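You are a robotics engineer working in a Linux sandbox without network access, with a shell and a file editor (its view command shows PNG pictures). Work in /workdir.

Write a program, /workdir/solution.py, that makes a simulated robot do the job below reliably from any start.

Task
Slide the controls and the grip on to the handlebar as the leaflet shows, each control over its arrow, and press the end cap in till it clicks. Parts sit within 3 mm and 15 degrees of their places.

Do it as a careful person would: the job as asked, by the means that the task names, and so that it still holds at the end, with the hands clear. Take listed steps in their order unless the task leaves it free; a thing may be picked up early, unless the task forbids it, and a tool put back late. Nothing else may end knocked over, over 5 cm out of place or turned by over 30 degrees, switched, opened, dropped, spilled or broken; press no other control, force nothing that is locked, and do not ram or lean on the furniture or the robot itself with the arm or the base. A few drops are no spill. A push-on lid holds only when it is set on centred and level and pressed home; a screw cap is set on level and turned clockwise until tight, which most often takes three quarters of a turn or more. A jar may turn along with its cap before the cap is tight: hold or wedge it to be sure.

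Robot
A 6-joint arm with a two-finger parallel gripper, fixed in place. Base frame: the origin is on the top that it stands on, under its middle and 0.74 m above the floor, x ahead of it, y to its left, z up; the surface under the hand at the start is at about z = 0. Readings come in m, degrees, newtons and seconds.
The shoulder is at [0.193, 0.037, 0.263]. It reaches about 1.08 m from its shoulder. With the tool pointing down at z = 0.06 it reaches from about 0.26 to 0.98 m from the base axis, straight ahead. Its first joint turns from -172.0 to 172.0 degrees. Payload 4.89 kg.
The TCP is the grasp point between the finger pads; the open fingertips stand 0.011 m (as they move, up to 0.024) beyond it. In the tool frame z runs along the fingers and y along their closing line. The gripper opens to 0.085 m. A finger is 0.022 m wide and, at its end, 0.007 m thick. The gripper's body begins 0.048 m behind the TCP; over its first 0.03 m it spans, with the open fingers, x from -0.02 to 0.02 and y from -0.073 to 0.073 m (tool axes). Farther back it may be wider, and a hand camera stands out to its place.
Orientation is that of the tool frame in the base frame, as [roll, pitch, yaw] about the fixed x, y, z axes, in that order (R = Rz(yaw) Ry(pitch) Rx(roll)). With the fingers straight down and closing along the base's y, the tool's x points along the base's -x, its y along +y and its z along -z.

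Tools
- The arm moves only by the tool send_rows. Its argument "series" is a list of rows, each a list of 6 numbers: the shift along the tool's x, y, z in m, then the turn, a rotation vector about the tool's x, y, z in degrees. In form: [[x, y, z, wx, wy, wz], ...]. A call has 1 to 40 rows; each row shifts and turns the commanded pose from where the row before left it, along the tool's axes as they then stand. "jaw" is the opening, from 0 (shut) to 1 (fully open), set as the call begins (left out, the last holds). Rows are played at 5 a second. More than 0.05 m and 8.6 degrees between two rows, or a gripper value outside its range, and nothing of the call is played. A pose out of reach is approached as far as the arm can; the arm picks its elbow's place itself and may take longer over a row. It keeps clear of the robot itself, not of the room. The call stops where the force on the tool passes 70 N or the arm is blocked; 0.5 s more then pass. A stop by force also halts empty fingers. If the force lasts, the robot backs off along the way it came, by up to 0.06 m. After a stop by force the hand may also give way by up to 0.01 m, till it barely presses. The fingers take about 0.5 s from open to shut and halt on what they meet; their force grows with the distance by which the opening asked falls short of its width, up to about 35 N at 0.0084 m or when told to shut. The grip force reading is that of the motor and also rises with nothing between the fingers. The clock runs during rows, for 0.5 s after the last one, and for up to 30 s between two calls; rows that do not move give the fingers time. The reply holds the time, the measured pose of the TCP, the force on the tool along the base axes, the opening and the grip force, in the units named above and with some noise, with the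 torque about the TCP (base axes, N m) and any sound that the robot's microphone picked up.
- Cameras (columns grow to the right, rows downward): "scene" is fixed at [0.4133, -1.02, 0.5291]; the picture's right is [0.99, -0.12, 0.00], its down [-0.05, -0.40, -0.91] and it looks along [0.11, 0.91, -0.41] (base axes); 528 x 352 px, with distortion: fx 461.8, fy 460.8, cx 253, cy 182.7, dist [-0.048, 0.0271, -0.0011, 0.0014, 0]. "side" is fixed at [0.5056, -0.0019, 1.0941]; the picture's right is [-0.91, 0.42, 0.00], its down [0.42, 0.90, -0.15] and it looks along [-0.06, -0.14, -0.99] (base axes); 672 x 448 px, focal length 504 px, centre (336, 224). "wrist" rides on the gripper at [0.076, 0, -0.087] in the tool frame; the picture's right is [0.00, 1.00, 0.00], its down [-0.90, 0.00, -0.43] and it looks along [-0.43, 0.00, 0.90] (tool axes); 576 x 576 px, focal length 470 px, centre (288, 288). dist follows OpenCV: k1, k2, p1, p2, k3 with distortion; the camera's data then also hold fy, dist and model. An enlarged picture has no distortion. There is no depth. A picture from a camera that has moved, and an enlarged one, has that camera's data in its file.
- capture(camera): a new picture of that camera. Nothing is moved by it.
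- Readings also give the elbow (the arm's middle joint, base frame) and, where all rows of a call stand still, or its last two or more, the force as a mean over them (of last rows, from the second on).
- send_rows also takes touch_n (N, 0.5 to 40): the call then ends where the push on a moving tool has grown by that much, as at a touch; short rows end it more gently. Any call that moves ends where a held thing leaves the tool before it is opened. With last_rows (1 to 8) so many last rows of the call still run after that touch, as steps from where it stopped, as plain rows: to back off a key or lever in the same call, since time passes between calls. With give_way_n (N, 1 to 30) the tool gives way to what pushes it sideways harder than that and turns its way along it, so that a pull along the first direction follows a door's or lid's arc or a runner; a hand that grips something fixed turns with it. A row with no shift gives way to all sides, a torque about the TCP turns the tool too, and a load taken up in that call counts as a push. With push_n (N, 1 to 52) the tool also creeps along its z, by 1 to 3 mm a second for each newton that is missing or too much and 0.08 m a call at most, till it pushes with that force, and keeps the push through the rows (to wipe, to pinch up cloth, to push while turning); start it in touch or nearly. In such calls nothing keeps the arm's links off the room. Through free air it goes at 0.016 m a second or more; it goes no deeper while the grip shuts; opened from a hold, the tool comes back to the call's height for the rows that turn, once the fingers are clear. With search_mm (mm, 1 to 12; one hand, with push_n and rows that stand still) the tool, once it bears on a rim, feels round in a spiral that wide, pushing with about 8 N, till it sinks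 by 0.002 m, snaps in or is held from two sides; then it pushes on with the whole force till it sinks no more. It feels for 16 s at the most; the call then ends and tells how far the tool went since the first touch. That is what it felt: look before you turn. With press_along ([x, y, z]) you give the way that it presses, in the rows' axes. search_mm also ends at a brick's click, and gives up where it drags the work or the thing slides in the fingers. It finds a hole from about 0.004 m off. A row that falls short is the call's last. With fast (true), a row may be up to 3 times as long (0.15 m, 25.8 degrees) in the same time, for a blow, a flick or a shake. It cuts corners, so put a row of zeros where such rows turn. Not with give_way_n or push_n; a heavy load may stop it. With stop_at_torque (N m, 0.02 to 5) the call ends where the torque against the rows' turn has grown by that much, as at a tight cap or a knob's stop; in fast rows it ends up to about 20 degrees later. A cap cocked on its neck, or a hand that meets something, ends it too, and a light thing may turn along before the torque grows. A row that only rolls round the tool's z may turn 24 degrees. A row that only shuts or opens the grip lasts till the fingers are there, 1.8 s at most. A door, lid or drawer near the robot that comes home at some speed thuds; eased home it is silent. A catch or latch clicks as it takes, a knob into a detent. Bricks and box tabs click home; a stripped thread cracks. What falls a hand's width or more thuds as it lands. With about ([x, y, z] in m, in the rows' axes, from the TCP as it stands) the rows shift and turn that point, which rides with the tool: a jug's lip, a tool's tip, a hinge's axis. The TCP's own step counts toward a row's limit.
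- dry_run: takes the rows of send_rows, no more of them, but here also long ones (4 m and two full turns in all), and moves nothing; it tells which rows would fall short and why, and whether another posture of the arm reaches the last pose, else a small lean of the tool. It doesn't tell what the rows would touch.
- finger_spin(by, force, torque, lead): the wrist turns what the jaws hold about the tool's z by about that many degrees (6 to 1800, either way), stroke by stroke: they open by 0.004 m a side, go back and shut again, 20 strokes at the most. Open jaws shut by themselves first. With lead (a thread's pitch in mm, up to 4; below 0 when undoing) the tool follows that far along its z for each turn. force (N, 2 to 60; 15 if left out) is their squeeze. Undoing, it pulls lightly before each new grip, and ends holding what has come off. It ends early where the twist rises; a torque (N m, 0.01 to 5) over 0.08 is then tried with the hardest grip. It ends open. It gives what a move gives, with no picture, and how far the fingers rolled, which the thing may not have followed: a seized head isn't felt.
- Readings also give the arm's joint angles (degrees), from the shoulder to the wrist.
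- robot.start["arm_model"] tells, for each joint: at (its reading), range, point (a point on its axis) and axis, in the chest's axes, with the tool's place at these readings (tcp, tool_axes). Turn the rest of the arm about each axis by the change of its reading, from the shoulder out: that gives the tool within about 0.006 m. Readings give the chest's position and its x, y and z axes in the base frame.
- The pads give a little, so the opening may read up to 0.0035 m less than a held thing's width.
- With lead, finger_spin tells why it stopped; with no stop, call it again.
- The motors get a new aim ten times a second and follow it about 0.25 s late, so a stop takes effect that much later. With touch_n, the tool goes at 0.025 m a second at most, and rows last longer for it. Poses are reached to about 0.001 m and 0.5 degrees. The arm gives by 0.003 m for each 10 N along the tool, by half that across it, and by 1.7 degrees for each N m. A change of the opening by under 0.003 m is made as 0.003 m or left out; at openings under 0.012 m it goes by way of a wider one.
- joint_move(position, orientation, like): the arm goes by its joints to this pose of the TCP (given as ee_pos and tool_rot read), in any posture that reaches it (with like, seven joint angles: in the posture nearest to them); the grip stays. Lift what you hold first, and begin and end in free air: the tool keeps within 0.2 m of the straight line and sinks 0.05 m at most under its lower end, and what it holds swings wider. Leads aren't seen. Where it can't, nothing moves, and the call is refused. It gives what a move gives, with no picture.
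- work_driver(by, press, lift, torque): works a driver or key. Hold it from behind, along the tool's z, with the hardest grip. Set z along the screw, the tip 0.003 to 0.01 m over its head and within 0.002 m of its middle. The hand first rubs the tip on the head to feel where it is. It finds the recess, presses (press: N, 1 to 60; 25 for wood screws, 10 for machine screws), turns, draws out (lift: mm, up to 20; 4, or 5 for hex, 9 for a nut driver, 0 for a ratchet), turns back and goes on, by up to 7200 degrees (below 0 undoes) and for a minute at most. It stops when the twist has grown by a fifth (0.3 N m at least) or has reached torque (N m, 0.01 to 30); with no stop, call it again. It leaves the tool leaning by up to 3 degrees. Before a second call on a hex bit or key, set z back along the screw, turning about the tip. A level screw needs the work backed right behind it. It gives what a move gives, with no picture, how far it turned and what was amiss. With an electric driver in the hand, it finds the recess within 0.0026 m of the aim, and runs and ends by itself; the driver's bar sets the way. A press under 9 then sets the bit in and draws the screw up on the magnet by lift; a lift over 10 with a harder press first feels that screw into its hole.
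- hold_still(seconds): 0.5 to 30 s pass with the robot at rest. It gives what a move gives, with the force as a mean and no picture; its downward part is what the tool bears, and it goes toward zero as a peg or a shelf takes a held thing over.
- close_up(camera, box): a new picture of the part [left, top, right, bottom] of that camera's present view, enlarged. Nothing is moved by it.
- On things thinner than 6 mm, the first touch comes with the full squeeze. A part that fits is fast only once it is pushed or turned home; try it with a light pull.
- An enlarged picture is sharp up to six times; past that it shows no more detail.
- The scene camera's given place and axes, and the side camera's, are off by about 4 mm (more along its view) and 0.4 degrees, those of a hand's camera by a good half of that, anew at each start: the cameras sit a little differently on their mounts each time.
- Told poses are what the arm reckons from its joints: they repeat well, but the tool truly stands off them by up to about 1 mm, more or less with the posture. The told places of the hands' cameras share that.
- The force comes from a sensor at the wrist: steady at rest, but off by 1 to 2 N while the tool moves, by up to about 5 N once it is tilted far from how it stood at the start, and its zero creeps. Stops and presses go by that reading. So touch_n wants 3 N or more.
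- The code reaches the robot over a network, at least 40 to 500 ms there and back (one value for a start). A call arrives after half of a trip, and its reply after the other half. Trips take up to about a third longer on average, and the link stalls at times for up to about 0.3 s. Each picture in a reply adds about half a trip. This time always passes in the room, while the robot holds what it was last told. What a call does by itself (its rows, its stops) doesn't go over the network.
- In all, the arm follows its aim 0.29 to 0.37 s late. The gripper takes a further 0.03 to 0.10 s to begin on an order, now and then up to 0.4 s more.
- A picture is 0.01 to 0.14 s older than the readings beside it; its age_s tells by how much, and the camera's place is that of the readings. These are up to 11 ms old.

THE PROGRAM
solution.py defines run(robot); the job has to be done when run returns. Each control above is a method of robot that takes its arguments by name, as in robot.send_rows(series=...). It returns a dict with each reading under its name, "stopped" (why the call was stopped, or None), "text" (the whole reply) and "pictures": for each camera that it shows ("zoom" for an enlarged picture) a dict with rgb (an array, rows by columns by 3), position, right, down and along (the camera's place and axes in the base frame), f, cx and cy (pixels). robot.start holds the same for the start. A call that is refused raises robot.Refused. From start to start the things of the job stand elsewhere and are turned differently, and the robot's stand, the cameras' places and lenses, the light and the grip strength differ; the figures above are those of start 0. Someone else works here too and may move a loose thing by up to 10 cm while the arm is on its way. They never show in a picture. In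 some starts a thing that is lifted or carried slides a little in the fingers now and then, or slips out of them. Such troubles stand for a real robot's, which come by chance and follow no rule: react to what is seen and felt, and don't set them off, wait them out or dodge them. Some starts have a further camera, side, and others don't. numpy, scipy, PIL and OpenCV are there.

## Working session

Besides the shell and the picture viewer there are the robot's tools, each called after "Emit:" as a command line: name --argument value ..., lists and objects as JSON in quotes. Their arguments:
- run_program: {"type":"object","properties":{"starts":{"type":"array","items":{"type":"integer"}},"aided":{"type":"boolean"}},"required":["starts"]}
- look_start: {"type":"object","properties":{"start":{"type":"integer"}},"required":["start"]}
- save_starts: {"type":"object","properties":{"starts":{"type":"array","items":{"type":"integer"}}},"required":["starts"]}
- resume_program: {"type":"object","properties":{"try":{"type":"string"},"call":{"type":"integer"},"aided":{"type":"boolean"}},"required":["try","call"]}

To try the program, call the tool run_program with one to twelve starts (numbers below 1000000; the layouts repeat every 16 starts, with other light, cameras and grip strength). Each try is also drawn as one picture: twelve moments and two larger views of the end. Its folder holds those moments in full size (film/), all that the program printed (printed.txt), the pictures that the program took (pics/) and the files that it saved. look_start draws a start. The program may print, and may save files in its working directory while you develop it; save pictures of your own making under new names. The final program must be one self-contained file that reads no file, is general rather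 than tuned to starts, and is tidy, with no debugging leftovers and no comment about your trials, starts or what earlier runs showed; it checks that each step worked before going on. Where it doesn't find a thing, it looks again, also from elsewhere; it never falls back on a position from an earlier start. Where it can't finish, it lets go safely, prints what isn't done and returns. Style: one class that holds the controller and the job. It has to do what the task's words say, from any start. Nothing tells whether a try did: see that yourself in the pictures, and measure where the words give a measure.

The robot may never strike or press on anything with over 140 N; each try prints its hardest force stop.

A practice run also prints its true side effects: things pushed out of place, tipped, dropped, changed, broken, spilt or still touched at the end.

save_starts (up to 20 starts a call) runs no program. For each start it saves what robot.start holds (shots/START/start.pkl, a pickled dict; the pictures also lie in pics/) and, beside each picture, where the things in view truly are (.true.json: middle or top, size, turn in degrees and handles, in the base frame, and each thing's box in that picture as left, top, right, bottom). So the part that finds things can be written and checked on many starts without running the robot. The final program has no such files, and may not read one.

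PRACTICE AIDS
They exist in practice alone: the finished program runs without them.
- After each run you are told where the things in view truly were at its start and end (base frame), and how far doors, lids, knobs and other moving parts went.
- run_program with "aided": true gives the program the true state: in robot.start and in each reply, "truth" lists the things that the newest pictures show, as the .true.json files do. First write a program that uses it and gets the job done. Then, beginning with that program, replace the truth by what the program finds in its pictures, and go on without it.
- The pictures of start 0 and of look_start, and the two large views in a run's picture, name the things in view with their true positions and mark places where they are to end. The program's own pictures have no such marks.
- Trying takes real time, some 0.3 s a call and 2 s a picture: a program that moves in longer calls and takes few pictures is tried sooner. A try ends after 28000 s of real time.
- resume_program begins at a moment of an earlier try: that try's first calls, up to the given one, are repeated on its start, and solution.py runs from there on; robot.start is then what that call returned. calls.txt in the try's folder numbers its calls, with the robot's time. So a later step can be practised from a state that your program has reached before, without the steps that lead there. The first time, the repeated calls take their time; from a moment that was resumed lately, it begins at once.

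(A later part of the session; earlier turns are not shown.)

```bash
cd /workdir; cat src/e_job.py
```

```text
    # ---- finding the parts

    def forget(self, name):
        self.loose.pop(name, None)
        self.merits.pop(name, None)

    def spot_parts(self, view):
        """Bring what is known of the loose parts in line with an overview, the best matches first."""
        names = [name for name in ORDER if name not in self.fitted]
        self.mask(view, *names)
        for name, pose in list(self.loose.items()):
            in_sight, right = showing(SHAPES[name], pose, view)
            if in_sight > 0.75 and right < 0.35:
                self.forget(name)
            elif right > 0.35 and self.merits[name] > SURE:
                names.remove(name)
        self.mask(view, *names, None).hidden |= self.off_bench(view)

        def match(name, place, rests, doubt):
            merit, pose = find_part(name, view, place, self.floor(place), rests)[0]
            middle = apply(pose, SHAPES[name].middle)
            doubt += 0.12 * sum(n == name and norm(lead - middle) < 0.03 for n, lead in self.false_leads)
            return merit - doubt, name, pose

        patches = [(name, place) for name in names for colour in MARKS[name] for place in blobs(view, colour)]
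        matches = [match(name, place, RESTS[name][:1], 0) for name, place in patches]
        self.claim(view, names, matches, SURE)
        matches += [match(name, place, RESTS[name][1:], 0.04) for name, place in patches
                    if name in names and not sample(view.hidden, project(view, place[None])[0])[0]]
        self.claim(view, names, matches, 0.4)

    def claim(self, view, names, matches, enough):
        """Give each of the names its best match that no better one overlaps, and strike it off."""
        for merit, name, pose in sorted(matches, key=lambda match: -match[0]):
            canvas = draw(SHAPES[name], pose, view)[0]
            if merit > enough and name in names and np.mean(view.hidden[(canvas > 0) & (canvas != GREY)]) < 0.4:
                names.remove(name)
                view.hidden |= grown(canvas * (canvas != GREY), 0.004 * view.f)
                middle = apply(pose, SHAPES[name].middle)
                rivals = [n for n, other in self.loose.items()
                          if n == name or norm(apply(other, SHAPES[n].middle) - middle) < 0.025]
                if all(merit > self.merits[n] for n in rivals):
                    for rival in rivals:
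                        self.forget(rival)
                    self.loose[name], self.merits[name] = pose, merit

    def survey(self, first=()):
        """Look over the bench, from one place after another, until all the loose parts are known for sure."""
        places = [(-0.17, 0, 0), (0.2, -0.03, 0), (0, -0.2, 10), (0.05, 0.1, 20), (-0.3, -0.1, 15), (0.35, 0.05, 20),
                  (0.3, -0.25, 10)]
        self.survey_count += 1
        rounds = [(point, 5) for point in first] + [(apply(self.kit, (x, y, 0.02)), slant) for x, y, slant in places]
        for point, slant in rounds:
            if all(name in self.fitted or self.merits.get(name, 0) > SURE for name in ORDER):
                return
            try:
                self.look_from(point, 0.48, slant + 8 * (self.survey_count % 3 - 1))
            except RuntimeError:
                continue
            self.spot_parts(self.picture())

    def locate(self, name):
        """Find a loose part and measure it; gives whether it was found.  A place that doesn't hold up is given up."""
        if name not in self.loose:
            self.survey(self.last_held_at)
        try:
            if name in self.loose:
                self.look_again(name)
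            if name in self.loose:
                self.measure(name)
        except RuntimeError:
            if name in self.loose:
                self.false_leads.append((name, self.middle(name)))
            self.forget(name)
            raise
        return name in self.loose

    def middle(self, name):
        return apply(self.loose[name], SHAPES[name].middle)

    def look_again(self, name):
        """Look down on a loose part, and search for whatever isn't where it was."""
        point = self.middle(name)
        self.look_from(point, 0.3, 10, without=name)
        self.spot_parts(self.picture())
        if len(self.loose) + len(self.fitted) < len(ORDER):
            self.survey([point])
        if name in self.loose and (norm(self.middle(name) - point) > 0.02 or not self.in_view(point)):
            self.look_from(self.middle(name), 0.3, 10, without=name)

    def measure(self, name):
        """Measure where and how the part under the camera lies, from there and from two sides."""
        point, size = self.middle(name), 2 * SHAPES[name].radius + 0.065
        views = [self.mask(self.picture(point, size), name)]
        matches = find_part(name, views[0], point, self.floor(point), RESTS[name])
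        if matches[0][0] < 0.4:
            raise RuntimeError("it isn't where it was")
        point, used = apply(matches[0][1], SHAPES[name].middle), []
        for _ in range(2):
            used.append(self.look_from(point, 0.28, 44, used, without=name))
            views.append(self.mask(self.picture(point, size), name))
        pose, share = self.best_fit(name, views, matches)
        if share < 0.5 - 0.04 * min(3, self.attempts[name, "outline"]):
            self.attempts[name, "outline"] += 1
            raise RuntimeError("its outline doesn't fit")
        self.loose[name] = ribs_on_top(pose, views) if name == "throttle" else pose
        self.merits[name] = max(share, SURE + 0.01)

    def in_view(self, point):
        local = apply(inv(self.tool @ self.lens), point)
        return local[2] < 0.43 and angle(local, UP) < 10

    def best_fit(self, name, views, matches):
        """Refine the ways of lying that all views agree with best, level and askew, and keep the best fit."""
        shape, starts, fits = SHAPES[name], [], []
        ranked = sorted(((merit + sum(best_near(shape, pose, view, 10)[0] for view in views[1:]), pose)
                         for merit, pose in matches if merit > matches[0][0] - 0.3), key=lambda match: -match[0])
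        for merit, pose in ranked:
            apart = [angle(pose[:3, 2], other[:3, 2]) if name in ROUND else norm(step_between(pose, other)[3:])
                     for other in starts]
            if merit > ranked[0][0] - 0.35 and len(starts) < 5 and min(apart, default=180) > 28:
                starts.append(pose)
        for tip in [(0, 0)] + [20 * turn(z=a)[:2, 0] for a in range(0, 360, 90)]:
            for pose in starts:
                pivot = frame(apply(pose, shape.middle), self.kit[:3, :3])
                pose, share, _ = refine(shape, pivot @ turn(*tip) @ inv(pivot) @ pose, views,
                                        (15, 15, 12, 20, 20, 20), (9, 6, 4, 2.5, 1.5, 1, 0.7))
                skin = apply(pose, shape.skin)
                afloat = abs(np.min(skin[:, 2] - self.floor(skin, -2 * MM)))
                fits.append((pose, share - 25 * max(0, afloat - 2 * MM) - 0.03 * (pose[2, 2] < 0.85)))
            if max(share for _, share in fits) > 0.85:
                break
        pose, share = max(fits, key=lambda fit: fit[1])
        if angle(pose[:3, 2], UP) < 7:
            middle = apply(pose, shape.middle)
            level = resting(shape, UP, heading(pose[:3, 0]), middle, self.floor(middle))
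            level, level_share, _ = refine(shape, level, views, (3, 3, 0.7, 0.01, 0.01, 5), (2.5, 1.5, 1, 0.7))
            if level_share > share - 0.07:
                return level, level_share
        return pose, share

    def check_hold(self):
        """Make sure that the part is still in the fingers and measure how it sits there."""
        if not self.holding():
            raise RuntimeError("it isn't in the fingers as it should be")
        held, shape = self.held, SHAPES[self.held.name]
        view = self.picture(apply(self.tool @ held.pose, shape.middle), 2 * shape.radius + 0.025)
        if held.name in RIMS and angle((inv(held.pose) @ self.lens)[:3, 3], UP) < 60:
            pose, share = fit_rims(RIMS[held.name], view.tool @ held.pose, view)
            share -= 0.15
        else:
            pose, share = fit_held(held.name, view.tool @ held.pose, view, self.reply["opening"])
        if share < 0.45:
            raise RuntimeError("its outline in the fingers doesn't fit")
        if held.name in ROUND:
            pose = pose @ turn(z=heading((inv(pose) @ view.tool)[:3, 1]) - 90 * np.sign(held.pose[1, 1]))
        held.pose = inv(view.tool) @ pose

    # ---- planning

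    def seat(self, name):
        height, azimuth = SEATS[name]
        return self.stand @ frame(height * MM * UP) @ turn(z=azimuth)

    def way_out(self, tool, opening, things):
        """A pose to which the open hand can draw straight back, or None."""
        back = -tool[:3, 2]
        for length, way in itertools.product((0.06, 0.1), (back, UP, back * (1, 1, 0.3))):
            clear = frame(length * way / norm(way)) @ tool
            if self.clearance(joints_for(clear), opening, things) > 0.008 \
                    and self.free_line(tool, clear, opening, things):
                return clear
        return None

    def plan_mount(self, name, hold, width, margin=1.2 * MM, yaws=None):
        """How to take a part, held thus, down the bar, and how far above its seat to let it go."""
        things, opening, best = self.things(name), width + 0.008, None
        drops, least = np.arange(0, 0.02 + 0.012 * (margin < 0.002), 0.002), min(margin + MM, 2.2 * MM)
        for yaw in yaws or range(0, 360, 30 if name in ROUND else 360):
            seat = self.seat(name) @ turn(z=yaw)
            tool = seat @ inv(hold)
            over = raised(tool, BAR_TOP + 0.02 - seat[2, 3])
            joints = joints_for(over)
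            if tool[2, 0] < -0.35 or tool[2, 2] > -0.25 or joints is None or joints_for(tool) is None:
                continue
            cost = 0.02 * angle(tool[:3, 2], -UP) + 0.15 * max(0, abs(joints[4] - 90) - 45) \
                + 0.1 * max(0, abs(joints[5]) - 130) + 0.1 * max(0, 45 - joints[2]) + 0.002 * abs(joints[5])
            if best and cost > best.cost:
                continue
            cost += 0.3 * max(0, 18 - self.clearance(joints, opening, things) / MM)
            drop = next((drop for drop in drops
                         if self.clearance(joints_for(raised(tool, drop)), opening, things) > least), None)
            if drop is None or not self.free_line(raised(tool, drop + 0.008), over, opening, things, margin):
                continue
            gap = self.clearance(joints_for(raised(tool, drop + 0.008)), opening, things)
            cost += 0.35 * drop / MM + 0.8 * max(0, 7 - gap / MM)
            if best is None or cost < best.cost:
                if self.way_off(name, raised(tool, drop), hold, opening) is not None:
                    best = SimpleNamespace(cost=cost, yaw=yaw, seat=seat, tool=tool, over=over, drop=drop,
                                           opening=opening)
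        return best

    def way_off(self, name, tool, hold, opening):
        """A pose to which the open hand can draw back from a part on the bar, or None."""
        things = self.things(name, tool @ hold, -2.5 * MM)
        away, over = self.way_out(tool, opening, things), raised(tool, max(0.03, BAR_TOP + 0.03 - (tool @ hold)[2, 3]))
        return over if away is None and self.free_line(tool, over, opening, things) else away

    def plan_turn(self, name, pose):
        """How to grip a part on the bar and turn it towards its arrow; None if there's no room."""
        error = 0 if name in ROUND else heading((inv(pose) @ self.seat(name))[:3, 0])
        others, lift = self.things(name), MM if name in self.settled else 1.5 * MM
        ranked = sorted(grasps(name), key=lambda grasp: off_axis(grasp[0]) - min(bearing(*grasp), 20))
        for share, (where, grasp) in itertools.product((1, 0.6, 0.3), ranked):
            for twin in [twin for twin in twins(name, pose) if twin[2, 2] > 0]:
                tool, opening = twin @ grasp, where.width + 0.008
                if tool[2, 0] < -0.2 or tool[2, 2] > -0.25 or bearing(where, grasp) < 5:
                    continue
                way = [raised(twin, lift) @ turn(z=yaw) @ grasp
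                       for yaw in np.linspace(0, share * error, int(abs(share * error) / 4) + 2)]
                if all(self.clearance(joints_for(at), opening, others) > 1.5 * MM for at in [tool] + way[::-1]):
                    near = self.way_off(name, tool, inv(grasp), opening)
                    if near is not None and self.way_off(name, way[-1], inv(grasp), opening) is not None:
                        end = way[-1]
                        while (end @ inv(grasp))[2, 3] > SEATS[name][0] * MM + MM and share == 1 \
                                and self.clearance(joints_for(raised(end, -MM)), opening, others) > 2 * MM:
                            end = raised(end, -MM)
                        return SimpleNamespace(tool=tool, near=near, way=way, end=end, hold=inv(grasp),
                                               width=where.width, opening=opening)
        return None

    def plan_nudge(self, name, pose):
        """How the shut fingers push a control round towards its arrow; None if there's no room."""
        error = heading((inv(pose) @ self.seat(name))[:3, 0])
        sense, others, things = np.sign(error), self.things(name), self.things(name, pose)
        for share, touch in itertools.product((1, 0.6, 0.3), nudges(name, sense) if name in CONTROLS else []):
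            yaws = np.linspace(-6 * sense, share * error, int(abs(error) / 3) + 3)
            way = [pose @ turn(z=yaw) @ touch for yaw in yaws]
            if all(self.clearance(joints_for(at), 0, others) > 2 * MM for at in way):
                if (near := self.way_out(way[0], 0, things)) is not None:
                    return SimpleNamespace(near=near, way=way, touch=touch, sense=sense)
        return None

    def picks(self, name, pose, costs):
        """The free ways to pick up a part that lies at this pose, best first.

        costs maps the numbers of the grasps that will do to what they cost later on.
        """
        shape, queue = SHAPES[name], []
        for twin, (number, cost) in itertools.product(twins(name, pose), costs.items()):
            where, grasp = grasps(name)[number]
            tool = twin @ grasp
            if tool[2, 2] < -0.4:
                cost += 0.01 * angle(tool[:3, 2], -UP) + 3 * self.attempts[name, number]
                queue += [(cost + tight - min(bearing(where, grasp), 20), len(queue) + k, None,
                           SimpleNamespace(cost=cost + tight, part=twin, tool=tool, where=where, width=where.width,
                                           number=number, opening=min(where.width + slack, OPEN), slack=slack))
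                          for k, (slack, tight) in enumerate(((0.016, 0), (0.009, 0.5), (0.0055, 3)))]
        others, things = self.things(name), self.things(name, pose)
< truncated lines 261-482 >
...elf.focal, centre=self.pixels / 2)
        size = (self.pixels,) * 2
        covered = grown(draw(hand_at(round(self.held.width, 3)).shape, np.eye(4), view, size)[0]
                        | draw(SHAPES[self.held.name], self.held.pose, view, size)[0], 25)
        things, load = self.things(), self.load()
        shifts = [distance * turn(z=azimuth)[:3, 0] + height * UP for height in (0, 0.04)
                  for distance in (0.04, 0.05, 0.06, 0.07, 0.085) for azimuth in range(0, 360, 20)]
        for margin, shift in itertools.product((0.012, 0.004), shifts):
            tool = frame(shift) @ over
            rim = project(view, apply(inv(tool) @ self.stand, BORE.corners))[0]
            if not sample(covered, rim, 1).any() \
                    and self.clearance(joints_for(tool), self.held.width, things, load) > margin:
                return tool
        raise RuntimeError("the bar's end can't be seen past it")

    def sight_bar(self):
        """Measure the bar's end and shift the stand, with what is on it, to suit."""
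        view = self.picture(apply(self.stand, BAR_TOP * UP), 0.055)
        fits = [refine(BORE, self.stand @ frame((x, y, 0)), [view], (5, 5, 0.3, 0.01, 0.01, 0.01), (3, 2, 1, 0.5))[:2]
                for x, y in itertools.product((0, -0.006, 0.006), repeat=2)]
        stand, share = max(fits, key=lambda fit: fit[1])
        if share < 0.6:
            self.stand_in_doubt = True
            raise RuntimeError("the bar's end isn't where it was")
        self.shift_stand(stand)

    def side_push(self, unloaded):
        return (np.array(self.reply["contact_force"]) - unloaded) * (1, 1, 0)

    def thread(self, mount, unloaded):
        """Start the part on the bar by light pecks, following the push of its chamfer; gives whether that is over."""
        entry = raised(mount.tool, BAR_TOP - mount.seat[2, 3])
        for offset in [0 * UP] + [1.8 * MM * turn(z=azimuth)[:3, 0] for azimuth in (0, 180, 90, 270)]:
            aim, height = frame(offset) @ entry, 0.0045
            self.slide(raised(aim, height), 0.006)
            for _ in range(5):
                stopped = self.follow([raised(aim, h) for h in np.arange(height, -0.008, -0.0007)], touch_n=3.5)
                before, height = height, self.tool[2, 3] - entry[2, 3] + 0.0007
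                if not stopped or height < -0.0045 or not self.holding():
                    return True
                push = self.side_push(unloaded)
                aim = frame((self.tool - aim)[:3, 3] * (1, 1, 0)) @ aim
                if norm(push) > 0.55:
                    aim = frame(0.6 * MM * push / norm(push)) @ aim
                elif height > before - 0.0005:
                    break
        return False

    def thread_grip(self, mount, offset):
        """Stand the grip on the bar's end, let it spring round and push it on; the bar inside then keeps it round."""
        entry = frame(offset) @ raised(mount.tool, BAR_TOP - mount.seat[2, 3])
        self.slide(raised(entry, 0.0045), 0.006)
        self.slide(raised(entry, -0.003), 0.0007, touch_n=3)
        self.set_jaw(EASED)
        pushed = raised(entry, self.tool[2, 3] - entry[2, 3] - 0.009)
        for _ in range(3):
            if not self.slide(pushed, 0.001):
                break
        self.set_jaw(FIRM)
        if self.reply["opening"] < 0.029:
            self.held.pose = inv(self.tool) @ entry @ self.held.pose
            return False
        self.set_jaw(EASED)
        return True

    def lower(self, level, unloaded):
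        """Guide the held part down the bar till the tool is at this level, giving way where the bar pushes it."""
        stops = 0
        while self.holding() and stops < 5 and (left := self.asked[2, 3] - level) > 0.0005:
            start = frame(np.clip(self.side_push(unloaded) / 7000, -MM, MM)) @ self.asked
            if left > 0.006:
                stopped = self.slide(raised(start, -min(left - 0.004, 0.025)), 0.003, touch_n=5)
            else:
                stopped = self.slide(raised(start, -left), 0.001, touch_n=4)
            stuck = stopped and start[2, 3] - self.tool[2, 3] < 0.005
            stops = stops + 1 + 2 * (left < 0.006) if stuck else 0

    def mount(self):
        """Take the held part to the bar, thread it on, guide it down and let go."""
        name = self.held.name
        mount = self.plan_mount(name, self.held.pose, self.held.width)
        for nudge in (0, 1, -1):
            if mount is None:
                raise RuntimeError("it sits too awkwardly in the fingers")
            self.travel(self.beside(mount.over))
            self.sight_bar()
            self.check_hold()
            mount = self.plan_mount(name, self.held.pose, self.held.width, yaws=[mount.yaw])
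            if mount is None:
                continue
            self.slide(mount.over)
            unloaded = self.feel()
            self.fitted[name] = mount.seat
            if name == "grip":
                threaded = self.thread_grip(mount, nudge * MM * mount.tool[:3, 0])
            else:
                threaded = self.thread(mount, unloaded)
            if threaded:
                self.lower(mount.tool[2, 3] + mount.drop, unloaded)
                depth = BAR_TOP - (self.tool @ self.held.pose)[2, 3]
                if not self.holding() or depth > min(0.03, (BAR_TOP - mount.seat[2, 3]) / 2):
                    self.leave_on_bar(mount.opening)
                    return
            self.slide(mount.over)
            del self.fitted[name]
        raise RuntimeError("it won't go on to the bar")

    def leave_on_bar(self, opening):
        away = self.way_off(self.held.name, self.tool, self.held.pose, opening)
        self.let_go(opening, -0.06 * self.tool[:3, 2] if away is None else (away - self.tool)[:3, 3])

    def side_views(self, name, height, size, spread=40):
        """Two views of the bar at this height, from either side of where the part is to point."""
        point, views, used = apply(self.stand, height * UP), [], []
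        for side in (-spread, spread):
            prefer = None if name in ROUND else heading(self.seat(name)[:3, 0]) + side
            used.append(self.look_from(point, 0.28, 52, used, prefer, name))
            views.append(self.mask_stack(self.picture(point, size), name))
        return views

    def inspect(self, name):
        """Look for a part on the bar; gives whether it is seen.  Perched on the bar's end, it counts as loose."""
        seat, shape = self.seat(name), SHAPES[name]
        height = seat[2, 3] + shape.middle[2] + 0.01
        views = self.side_views(name, height, 0.16)
        fits = [fit_on_bar(name, seat, views)]
        if fits[0][1] < 0.65:
            if name in self.settled:
                views += self.side_views(name, height, 0.16, 110)
                places = [(0, 0, 0)]
            else:
                views += self.side_views(name, 0.2, 0.2) if name != "cap" else []
                places = [(0, 0, z) for z in np.arange(0, BAR_TOP - seat[2, 3] - 0.002, 0.006)]
                places += itertools.product(*[(-0.01, -0.005, 0, 0.005, 0.01)] * 2, [BAR_TOP + 0.0001 - seat[2, 3]])
            starts = [frame(place) @ seat @ turn(z=yaw) for place in places
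                      for yaw in range(0, 360, 360 if name in ROUND else 15)]
            starts.sort(key=lambda start: -sum(sorted(showing(shape, start, view)[1] for view in views)[-2:]))
            fits += [fit_on_bar(name, start, views) for start in starts[:5]]
        pose, share = max(fits, key=lambda fit: fit[1])
        if name not in self.settled:
            self.fitted.pop(name, None)
        if share > 0.55 and pose[2, 3] < BAR_TOP - 0.003:
            self.fitted[name] = pose
        elif share > 0.55:
            self.loose[name], self.merits[name] = pose, 1.0
        return share > 0.55

    def seated(self, name):
        """Whether the part was last seen close enough to its place."""
        error = inv(self.seat(name)) @ self.fitted[name]
        return error[2, 3] < 2.6 * MM and (name in ROUND or abs(heading(error[:3, 0])) < 8)

    def reseat(self, name, nudge_first=False):
        """Bring a part that is on the bar to its place, by gripping it or by nudging it as there is room."""
        pose = self.fitted[name]
        pose = frame(np.r_[self.stand[:2, 3], pose[2, 3]]) @ turn(z=heading(pose[:3, 0]))
        means = [(self.plan_turn, self.grip_and_turn), (self.plan_nudge, self.nudge)]
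        for planner, act in reversed(means) if nudge_first else means:
            if plan := planner(name, pose):
                act(name, plan)
                return
        raise RuntimeError("the hand can't get at it on the bar")

    def grip_and_turn(self, name, plan):
        """Lift a part off the one below, turn it and guide it down again."""
        self.set_jaw(plan.opening)
        self.travel(plan.near)
        unloaded = self.feel()
        self.shut_on(name, plan)
        if not self.follow(plan.way, touch_n=12):
            self.lower(plan.end[2, 3], unloaded)
        self.fitted[name] = self.tool @ self.held.pose
        self.leave_on_bar(plan.opening)

    def nudge(self, name, plan):
        """Push a control round on the bar with the shut fingers."""
        self.set_jaw(0)
        self.travel(plan.near)
        if self.slide(plan.way[0], 0.004, touch_n=5):
            self.slide(plan.near)
            raise RuntimeError("the fingers met something")
        self.follow(plan.way[1:], touch_n=8)
        self.fitted[name] = self.tool @ inv(plan.touch)
        self.slide(self.fitted[name] @ turn(z=-4 * plan.sense) @ plan.touch)

    def straighten(self, rounds):
        """Look at the controls on the bar and turn back any that is off its arrow; gives those not seen in place.

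        A control takes those above it along as it turns, so the lowest comes first.
        """
        self.stack_in_doubt, turns = False, collections.Counter()
        controls = doubtful = [name for name in CONTROLS if name in self.settled]
        for left in range(rounds, -1, -1):
            try:
                self.recover()
                doubtful = [name for name in controls if not (self.inspect(name) and self.seated(name))]
                off = [name for name in doubtful if not self.seated(name)]
                if not off or not left:
                    break
                name = min(off, key=lambda name: turns[name] // 3)
                turns[name] += 1
                print(f"{name}: it has been turned off its arrow")
                self.reseat(name, nudge_first=turns[name] % 3 > 0)
            except self.troubles as error:
                print(f"controls: {error}")
        return doubtful

    def press_cap(self):
        """Push the end cap home with the shut fingers, harder each time until it clicks."""
        self.set_jaw(0)
        top = apply(self.stand, (0, 0, self.fitted["cap"][2, 3] + RING_HEIGHTS["cap"] * MM))
        things = self.things()
        options = [frame(top + (fingertip(0) + 0.02) * UP) @ hand_axes(azimuth, 0) for azimuth in range(0, 360, 30)]
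        options = [tool for tool in options if self.clearance(joints_for(tool), 0, things) > 0.012]
        if not options:
            raise RuntimeError("the hand can't get over it")
        tool = min(options, key=lambda tool: np.abs(joints_for(tool) - self.joints).max())
        self.travel(tool)
        self.slide(raised(tool, -0.025), 0.002, touch_n=4)
        for force in (16, 26, 38):
            self.send([STILL] * 12, push_n=force)
            if self.clicked:
                break
        self.presses += 1
        self.slide(raised(self.asked, 0.05))
        self.asked = self.tool

    def fetch(self, name):
        """Take a loose part to the bar or, where no grip on it allows that, set it down in a better way."""
        pick, targets = self.plan(name)
        if pick is None:
            self.rake(name)
            return
        self.attempts[name, pick.number] += 1
        self.pick_up(name, pick)
        if targets:
            self.put_down(targets)
        else:
            self.mount()

    def fit(self, name):
        """Get one part on to its seat, and see that it is there."""
        reason, misses = "it doesn't stay at its place", 0
        for _ in range(30):
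            try:
                self.recover()
                if name in self.fitted or not self.locate(name):
                    self.inspect(name)
                if name in self.loose:
                    if self.stack_in_doubt:
                        self.straighten(4)
                    self.fetch(name)
                elif name not in self.fitted:
                    reason, misses = "it isn't to be seen", misses + 1
                    self.stand_in_doubt, self.false_leads = misses % 3 == 2, []
                    if misses > 7:
                        break
                elif name == "cap" and (self.presses < (1 if self.clicked else 2) or not self.seated(name)):
                    self.press_cap()
                elif self.seated(name):
                    self.settled.add(name)
                    return
                else:
                    self.reseat(name)
            except self.troubles as error:
                reason = error
                print(f"{name}: {error}")
        raise RuntimeError(f"the {name} isn't at its place: {reason}")

    def recover(self):
        """Get the hand clear and, after a setback, set down what it still holds."""
        if self.held:
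            self.last_held_at = [self.tool[:3, 3] * (1, 1, 0) + 0.02 * UP]
        if not self.holding():
            self.release()
        self.back_off()
        if self.held:
            self.put_down()
        if self.stand_in_doubt:
            self.check_stand()

    def give_up(self):
        """Leave the hand empty and clear; with no better place, what it holds goes straight down."""
        try:
            self.recover()
        except self.troubles:
            if self.holding():
                self.slide(raised(self.tool, -self.tool[2, 3]), 0.004, touch_n=4)
                self.let_go(self.held.width + 0.012, 0.08 * UP)

    def run(self):
        """Fit the parts in the leaflet's order, then see to it that the controls are still over their arrows."""
        try:
            self.find_stand()
            self.survey()
            for name in ORDER:
                self.fit(name)
            if doubtful := self.straighten(18):
                raise RuntimeError(f"not seen over their arrows: {', '.join(doubtful)}")
        except self.troubles as error:
            missing = ", ".join(name for name in ORDER if name not in self.fitted)
            print(f"Not done: {error}; not on the bar: {missing or 'nothing'}")
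            if self.kit is not None:
                self.give_up()
        else:
            print("All parts are at their places" + ("." if self.clicked else ", but the cap wasn't heard to click."))


def run(robot):
    HandlebarFitter(robot).run()
```

```bash
cd /workdir; sed -n 258,485p src/e_job.py
```

```text
                                           number=number, opening=min(where.width + slack, OPEN), slack=slack))
                          for k, (slack, tight) in enumerate(((0.016, 0), (0.009, 0.5), (0.0055, 3)))]
        others, things = self.things(name), self.things(name, pose)
        heapq.heapify(queue)
        while queue:
            _, number, lifted, pick = heapq.heappop(queue)
            if not lifted:
                full = bearing(pick.where, inv(pick.part) @ pick.tool)
                tips = apply(pick.tool, np.concatenate([hand_at(round(w, 3)).tips for w in (pick.width, pick.opening)]))
                pick.tool = raised(pick.tool, max(0, np.max(self.floor(tips, pick.slack / 4) + 0.002 - tips[:, 2])))
                length = bearing(pick.where, inv(pick.part) @ pick.tool)
                if length > min(5.5, 0.6 * full):
                    pick.cost -= min(length, 20)
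                    heapq.heappush(queue, (pick.cost, number, True, pick))
                continue
            joints = joints_for(pick.tool)
            if min(self.clearance(joints, pick.width, others), self.clearance(joints, pick.opening, things)) > 1.2 * MM:
                pick.near, pick.hold = self.way_out(pick.tool, pick.opening, things), inv(pick.tool) @ pick.part
                core = apply(pick.hold, 0.8 * shape.skin[::6] + 0.2 * shape.middle)
                for pick.lifted in (raised(pick.tool, 0.05), pick.near) if pick.near is not None else ():
                    if self.free_line(raised(pick.tool, 0.003), pick.lifted, pick.width, others, load=core):
                        yield pick
                        break

    def free_places(self, name, near):
        """Level places with room round them, within easy reach and well in from the table's edge, the nearest first."""
        things = self.things(name)
        grid = apply(self.kit, [(x, y, 0) for x in np.arange(-0.33, 0.42, 0.03) for y in np.arange(-0.31, 0.1, 0.03)])
        span = SHAPES[name].radius + 0.012
        grid[:, 2] = self.floor(grid)
        room = cKDTree(things.points[:, :2]).query(grid[:, :2])[0] - span
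        good = (self.floor(grid, span) == self.floor(grid, -span)) & (grid[:, 2] < 0.015) & (room > 0.03) \
            & (self.room_gaps(grid + 0.15 * UP) > 0.12)
        cost = norm(grid - near, axis=1) + 4 * np.maximum(0, 0.1 - room) \
            + 3 * np.maximum(0, np.abs(norm(grid - SHOULDER * (1, 1, 0), axis=1) - 0.56) - 0.08) \
            + 2 * np.maximum(0, -0.2 - apply(inv(self.kit), grid)[:, 1])
        places = []
        for place in grid[good][np.argsort(cost[good])]:
            if all(norm(place - other) > 0.1 for other in places):
                places.append(place)
        return places[:4]

    def plan_put(self, name, hold, width, targets):
        """How to set a part, held thus, down at the first of these poses that the hand can manage."""
        things = self.things(name)
        for target, drop in itertools.product(targets, (0, 0.003)):
            tool = raised(target, drop) @ inv(hold)
            if tool[2, 2] < -0.35 and self.clearance(joints_for(tool), width + 0.01, things) > 1.2 * MM \
                    and self.free_line(tool, raised(tool, 0.05), width, things, MM):
                away = self.way_out(raised(tool, MM), width + 0.01, self.things(name, target, -2.5 * MM))
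                if away is not None:
                    return SimpleNamespace(target=target, tool=tool, away=away, opening=width + 0.01)
        return None

    def moves(self, name, pose, targets):
        """The picks from which the part, lying at this pose, can be set down at one of the targets."""
        costs = {}
        for number, (where, grasp) in enumerate(grasps(name) if targets else []):
            tool = targets[0] @ grasp
            lowest = apply(tool, hand_at(round(where.width + 0.01, 3)).points)[:, 2].min()
            if tool[2, 2] < -0.35 and lowest > apply(targets[0], SHAPES[name].corners)[:, 2].min() - 0.003:
                costs[number] = off_axis(where)
        for pick in itertools.islice(self.picks(name, pose, costs), 60):
            if self.plan_put(name, pick.hold, pick.width, targets):
                yield pick

    def plan_detour(self, name, costs, places, upright):
        """For a part that can't be stood up at once: a pick, and ways to lay it down from which that can be done."""
        pose, stages, fallback = self.loose[name], [upright], None
        present = min(RESTS[name], key=lambda up: angle(up, twins(name, pose)[0][2, :3]))
        nearer = [up for up in RESTS[name] + [TIPPING] if 0 < angle(up, UP) < angle(present, UP) - 25]

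        def onward(target):
            ways = [self.picks(name, target, costs)] + [self.moves(name, target, stage) for stage in stages]
            return any(itertools.chain(*ways))

        for up in nearer + [present]:
            targets = [resting(SHAPES[name], up, yaw, place, place[2]) for place in places for yaw in range(0, 360, 30)]
            untried = list(targets)
            for pick in itertools.islice(self.moves(name, pose, targets), 6):
                fallback = fallback or (pick, targets)
                while put := self.plan_put(name, pick.hold, pick.width, untried):
                    if up == TIPPING or onward(put.target):
                        return pick, [put.target] + targets
                    untried = [target for target in untried if target is not put.target]
            stages.append(targets)
        return fallback or (None, None)

    def plan_rake(self, name):
        """For a part that is hemmed in: how the shut fingers get behind it and push it into the open."""
        pose, middle = self.loose[name], self.middle(name)
        skin, others, things = apply(pose, SHAPES[name].skin[::3]), self.things(name), self.things(name, pose)
        foot, tips = skin[:, 2].min(), hand_at(0).tips

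        def room(shift):
            moved = skin + shift
            if np.any(self.floor(moved) > np.maximum(moved[:, 2], self.floor(skin)) + MM):
                return -1.0
            return min(others.tree.query(moved)[0].min(), self.room_gaps(moved * (1, 1, 0) + 0.12 * UP).min(),
                       box_gaps(apply(inv(self.kit @ LEAFLET_POSE), moved), LEAFLET).min())

        shifts = [0.07 * turn(z=azimuth)[:3, 0] for azimuth in range(0, 360, 20)]
        least = min(room(0), 0.004) - MM
        shifts = [shift for shift in shifts if min(room(k * shift) for k in (0.1, 0.3, 0.6, 1)) > least]
        shifts.sort(key=room, reverse=True)
        for shift, lean, azimuth in itertools.product(shifts, (0, 30, 50, 65), range(0, 360, 30)):
            tool = hand_axes(azimuth, lean)
            tool[:3, 3] = np.r_[middle[:2], foot + 0.003 - apply(tool, tips)[:, 2].min()]
            tool[:2, 3] -= fingertip(0) * tool[:2, 2]
            starts = (frame(-k * shift) @ tool for k in np.arange(0.3, 1.1, 0.1))
            start = next((at for at in starts if self.clearance(joints_for(at), 0, things) > 2 * MM), None)
            if start is not None and self.free_line(start, frame(0.6 * shift) @ tool, 0, others):
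                if (near := self.way_out(start, 0, things)) is not None:
                    return SimpleNamespace(near=near, start=start, end=frame(0.6 * shift) @ tool, shift=shift)
        raise RuntimeError("the hand can't get at it")

    def plan(self, name):
        """Choose a pick, and the poses to set the part down at if it can't go to the bar from that pick."""
        pose, shape = self.loose[name], SHAPES[name]
        mounts = {number: self.plan_mount(name, inv(grasp), where.width, 5.5 * MM)
                  for number, (where, grasp) in enumerate(grasps(name))
                  if fit_for_bar(name, where, grasp)}
        costs = {number: mount.cost + off_axis(grasps(name)[number][0]) for number, mount in mounts.items() if mount}
        if not costs:
            raise RuntimeError("the hand can't take it down the bar")
        ideal = min(cost - min(bearing(*grasps(name)[number]), 20) for number, cost in costs.items())
        direct = next(self.picks(name, pose, costs), None)
        if direct and direct.cost < ideal + 8:
            return direct, None
        places = self.free_places(name, pose[:3, 3])
        upright = []
        for place, yaw in itertools.product(places, range(0, 360, 360 if name in ROUND else 20)):
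            target = resting(shape, UP, yaw, place, place[2])
            then = next(self.picks(name, target, costs), None)
            if then and (direct is None or then.cost < direct.cost - 5):
                upright += [(then.cost + 0.01 * len(upright), twin) for twin in twins(name, target) if twin[2, 2] > 0]
        upright = [target for _, target in sorted(upright, key=lambda pair: pair[0])]
        pick = next(self.moves(name, pose, upright), None)
        if pick:
            return pick, upright
        return (direct, None) if direct else self.plan_detour(name, costs, places[:3], upright)

    # ---- handling

    def take(self, name, pick):
        """Shut the fingers on the part, after a last look from close by."""
        shape = FACES[name]
        self.set_jaw(pick.opening)
        self.travel(pick.near)
        view = self.mask(self.picture(apply(pick.part, shape.middle), 2 * shape.radius + 0.03), name)
        pose, share, _ = refine(shape, pick.part, [view], (3, 3, 0.15, 0.2, 0.2, 0.2 if name in ROUND else 4),
                                (3, 2, 1.2, 0.8))
        if share < 0.4 or norm(pose[:3, 3] - pick.part[:3, 3]) > 0.005:
            raise RuntimeError("it isn't where it was")
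        pick.tool = pose @ inv(pick.hold)
        self.shut_on(name, pick)

    def shut_on(self, name, pick):
        """Bring the open fingers round the part and shut them; the rubber grip is only squeezed part of the way."""
        tool = pick.tool
        if self.slide(tool @ twist(0.6 * step_between(tool, pick.near))) or self.slide(tool, 0.004, touch_n=6):
            self.slide(pick.near)
            raise RuntimeError("the fingers met something")
        self.set_jaw(FIRM if name == "grip" else 0)
        width = self.reply["opening"]
        if not (FIRM + 0.002 if name == "grip" else pick.width - 0.003) < width < pick.width + 0.003:
            self.set_jaw(pick.opening)
            self.slide(pick.near)
            raise RuntimeError("the fingers didn't shut on it")
        self.held = SimpleNamespace(name=name, pose=pick.hold, width=pick.width,
                                    least=max(width - 0.003, (width + self.jaw) / 2))
        self.held.pose = inv(self.tool) @ tool @ pick.hold

    def pick_up(self, name, pick):
        lift = frame((pick.lifted - pick.tool)[:3, 3])
        self.take(name, pick)
        self.forget(name)
        self.slide(lift @ self.asked, 0.01)
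        self.check_hold()

    def rake(self, name):
        """Push a loose part to where there is more room round it."""
        rake = self.plan_rake(name)
        self.set_jaw(0)
        self.travel(rake.near)
        if self.slide(rake.start, 0.004, touch_n=4):
            raise RuntimeError("the fingers met something")
        self.slide(rake.end, 0.004, touch_n=6)
        self.slide(frame(-0.1 * rake.shift) @ self.asked)
        self.loose[name] = frame(rake.shift + (self.tool - rake.end)[:3, 3] * (1, 1, 0)) @ self.loose[name]

    def holding(self):
        return self.held is not None and self.held.least < self.reply["opening"] < self.held.width + 0.004

    def release(self):
        """Take the hand to be empty.  A part that has left it unasked may have knocked the controls round."""
        self.stack_in_doubt |= self.held is not None and not self.holding()
        self.held = None

    def let_go(self, opening, away):
        """Open the fingers and draw them back by this shift."""
        self.release()
        self.set_jaw(opening)
        self.slide(frame(away) @ self.asked, 0.01)

    def put_down(self, targets=None):
        """Set the held part down, at one of these poses or else wherever there is room, and let go."""
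        held, shape = self.held, SHAPES[self.held.name]
        now = self.tool @ held.pose
        anywhere = [resting(shape, up, heading(now[:3, 0]) + yaw, place, place[2])
                    for up in (UP, now[2, :3], -held.pose[2, :3]) for place in self.free_places(held.name, now[:3, 3])
                    for yaw in sorted(range(-180, 180, 30), key=abs)]
        put = self.plan_put(held.name, held.pose, held.width, (targets or []) + anywhere)
        if put is None:
            raise RuntimeError("there is no room to set it down")
        self.travel(raised(put.tool, 0.05))
        if not self.slide(raised(put.tool, 0.012), 0.012):
            self.slide(raised(put.tool, -0.0007), 0.001, touch_n=3.5)
        if self.holding():
            self.loose[held.name], self.merits[held.name] = put.target, SURE + 0.01
        self.let_go(put.opening, (put.away - put.tool)[:3, 3])

    def beside(self, over):
        """A pose near this one from which the camera sees the bar's end past the fingers and the part."""
        view = SimpleNamespace(pose=self.lens, f=self.focal, centre=self.pixels / 2)
        size = (self.pixels,) * 2
        covered = grown(draw(hand_at(round(self.held.width, 3)).shape, np.eye(4), view, size)[0]
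                        | draw(SHAPES[self.held.name], self.held.pose, view, size)[0], 25)
```

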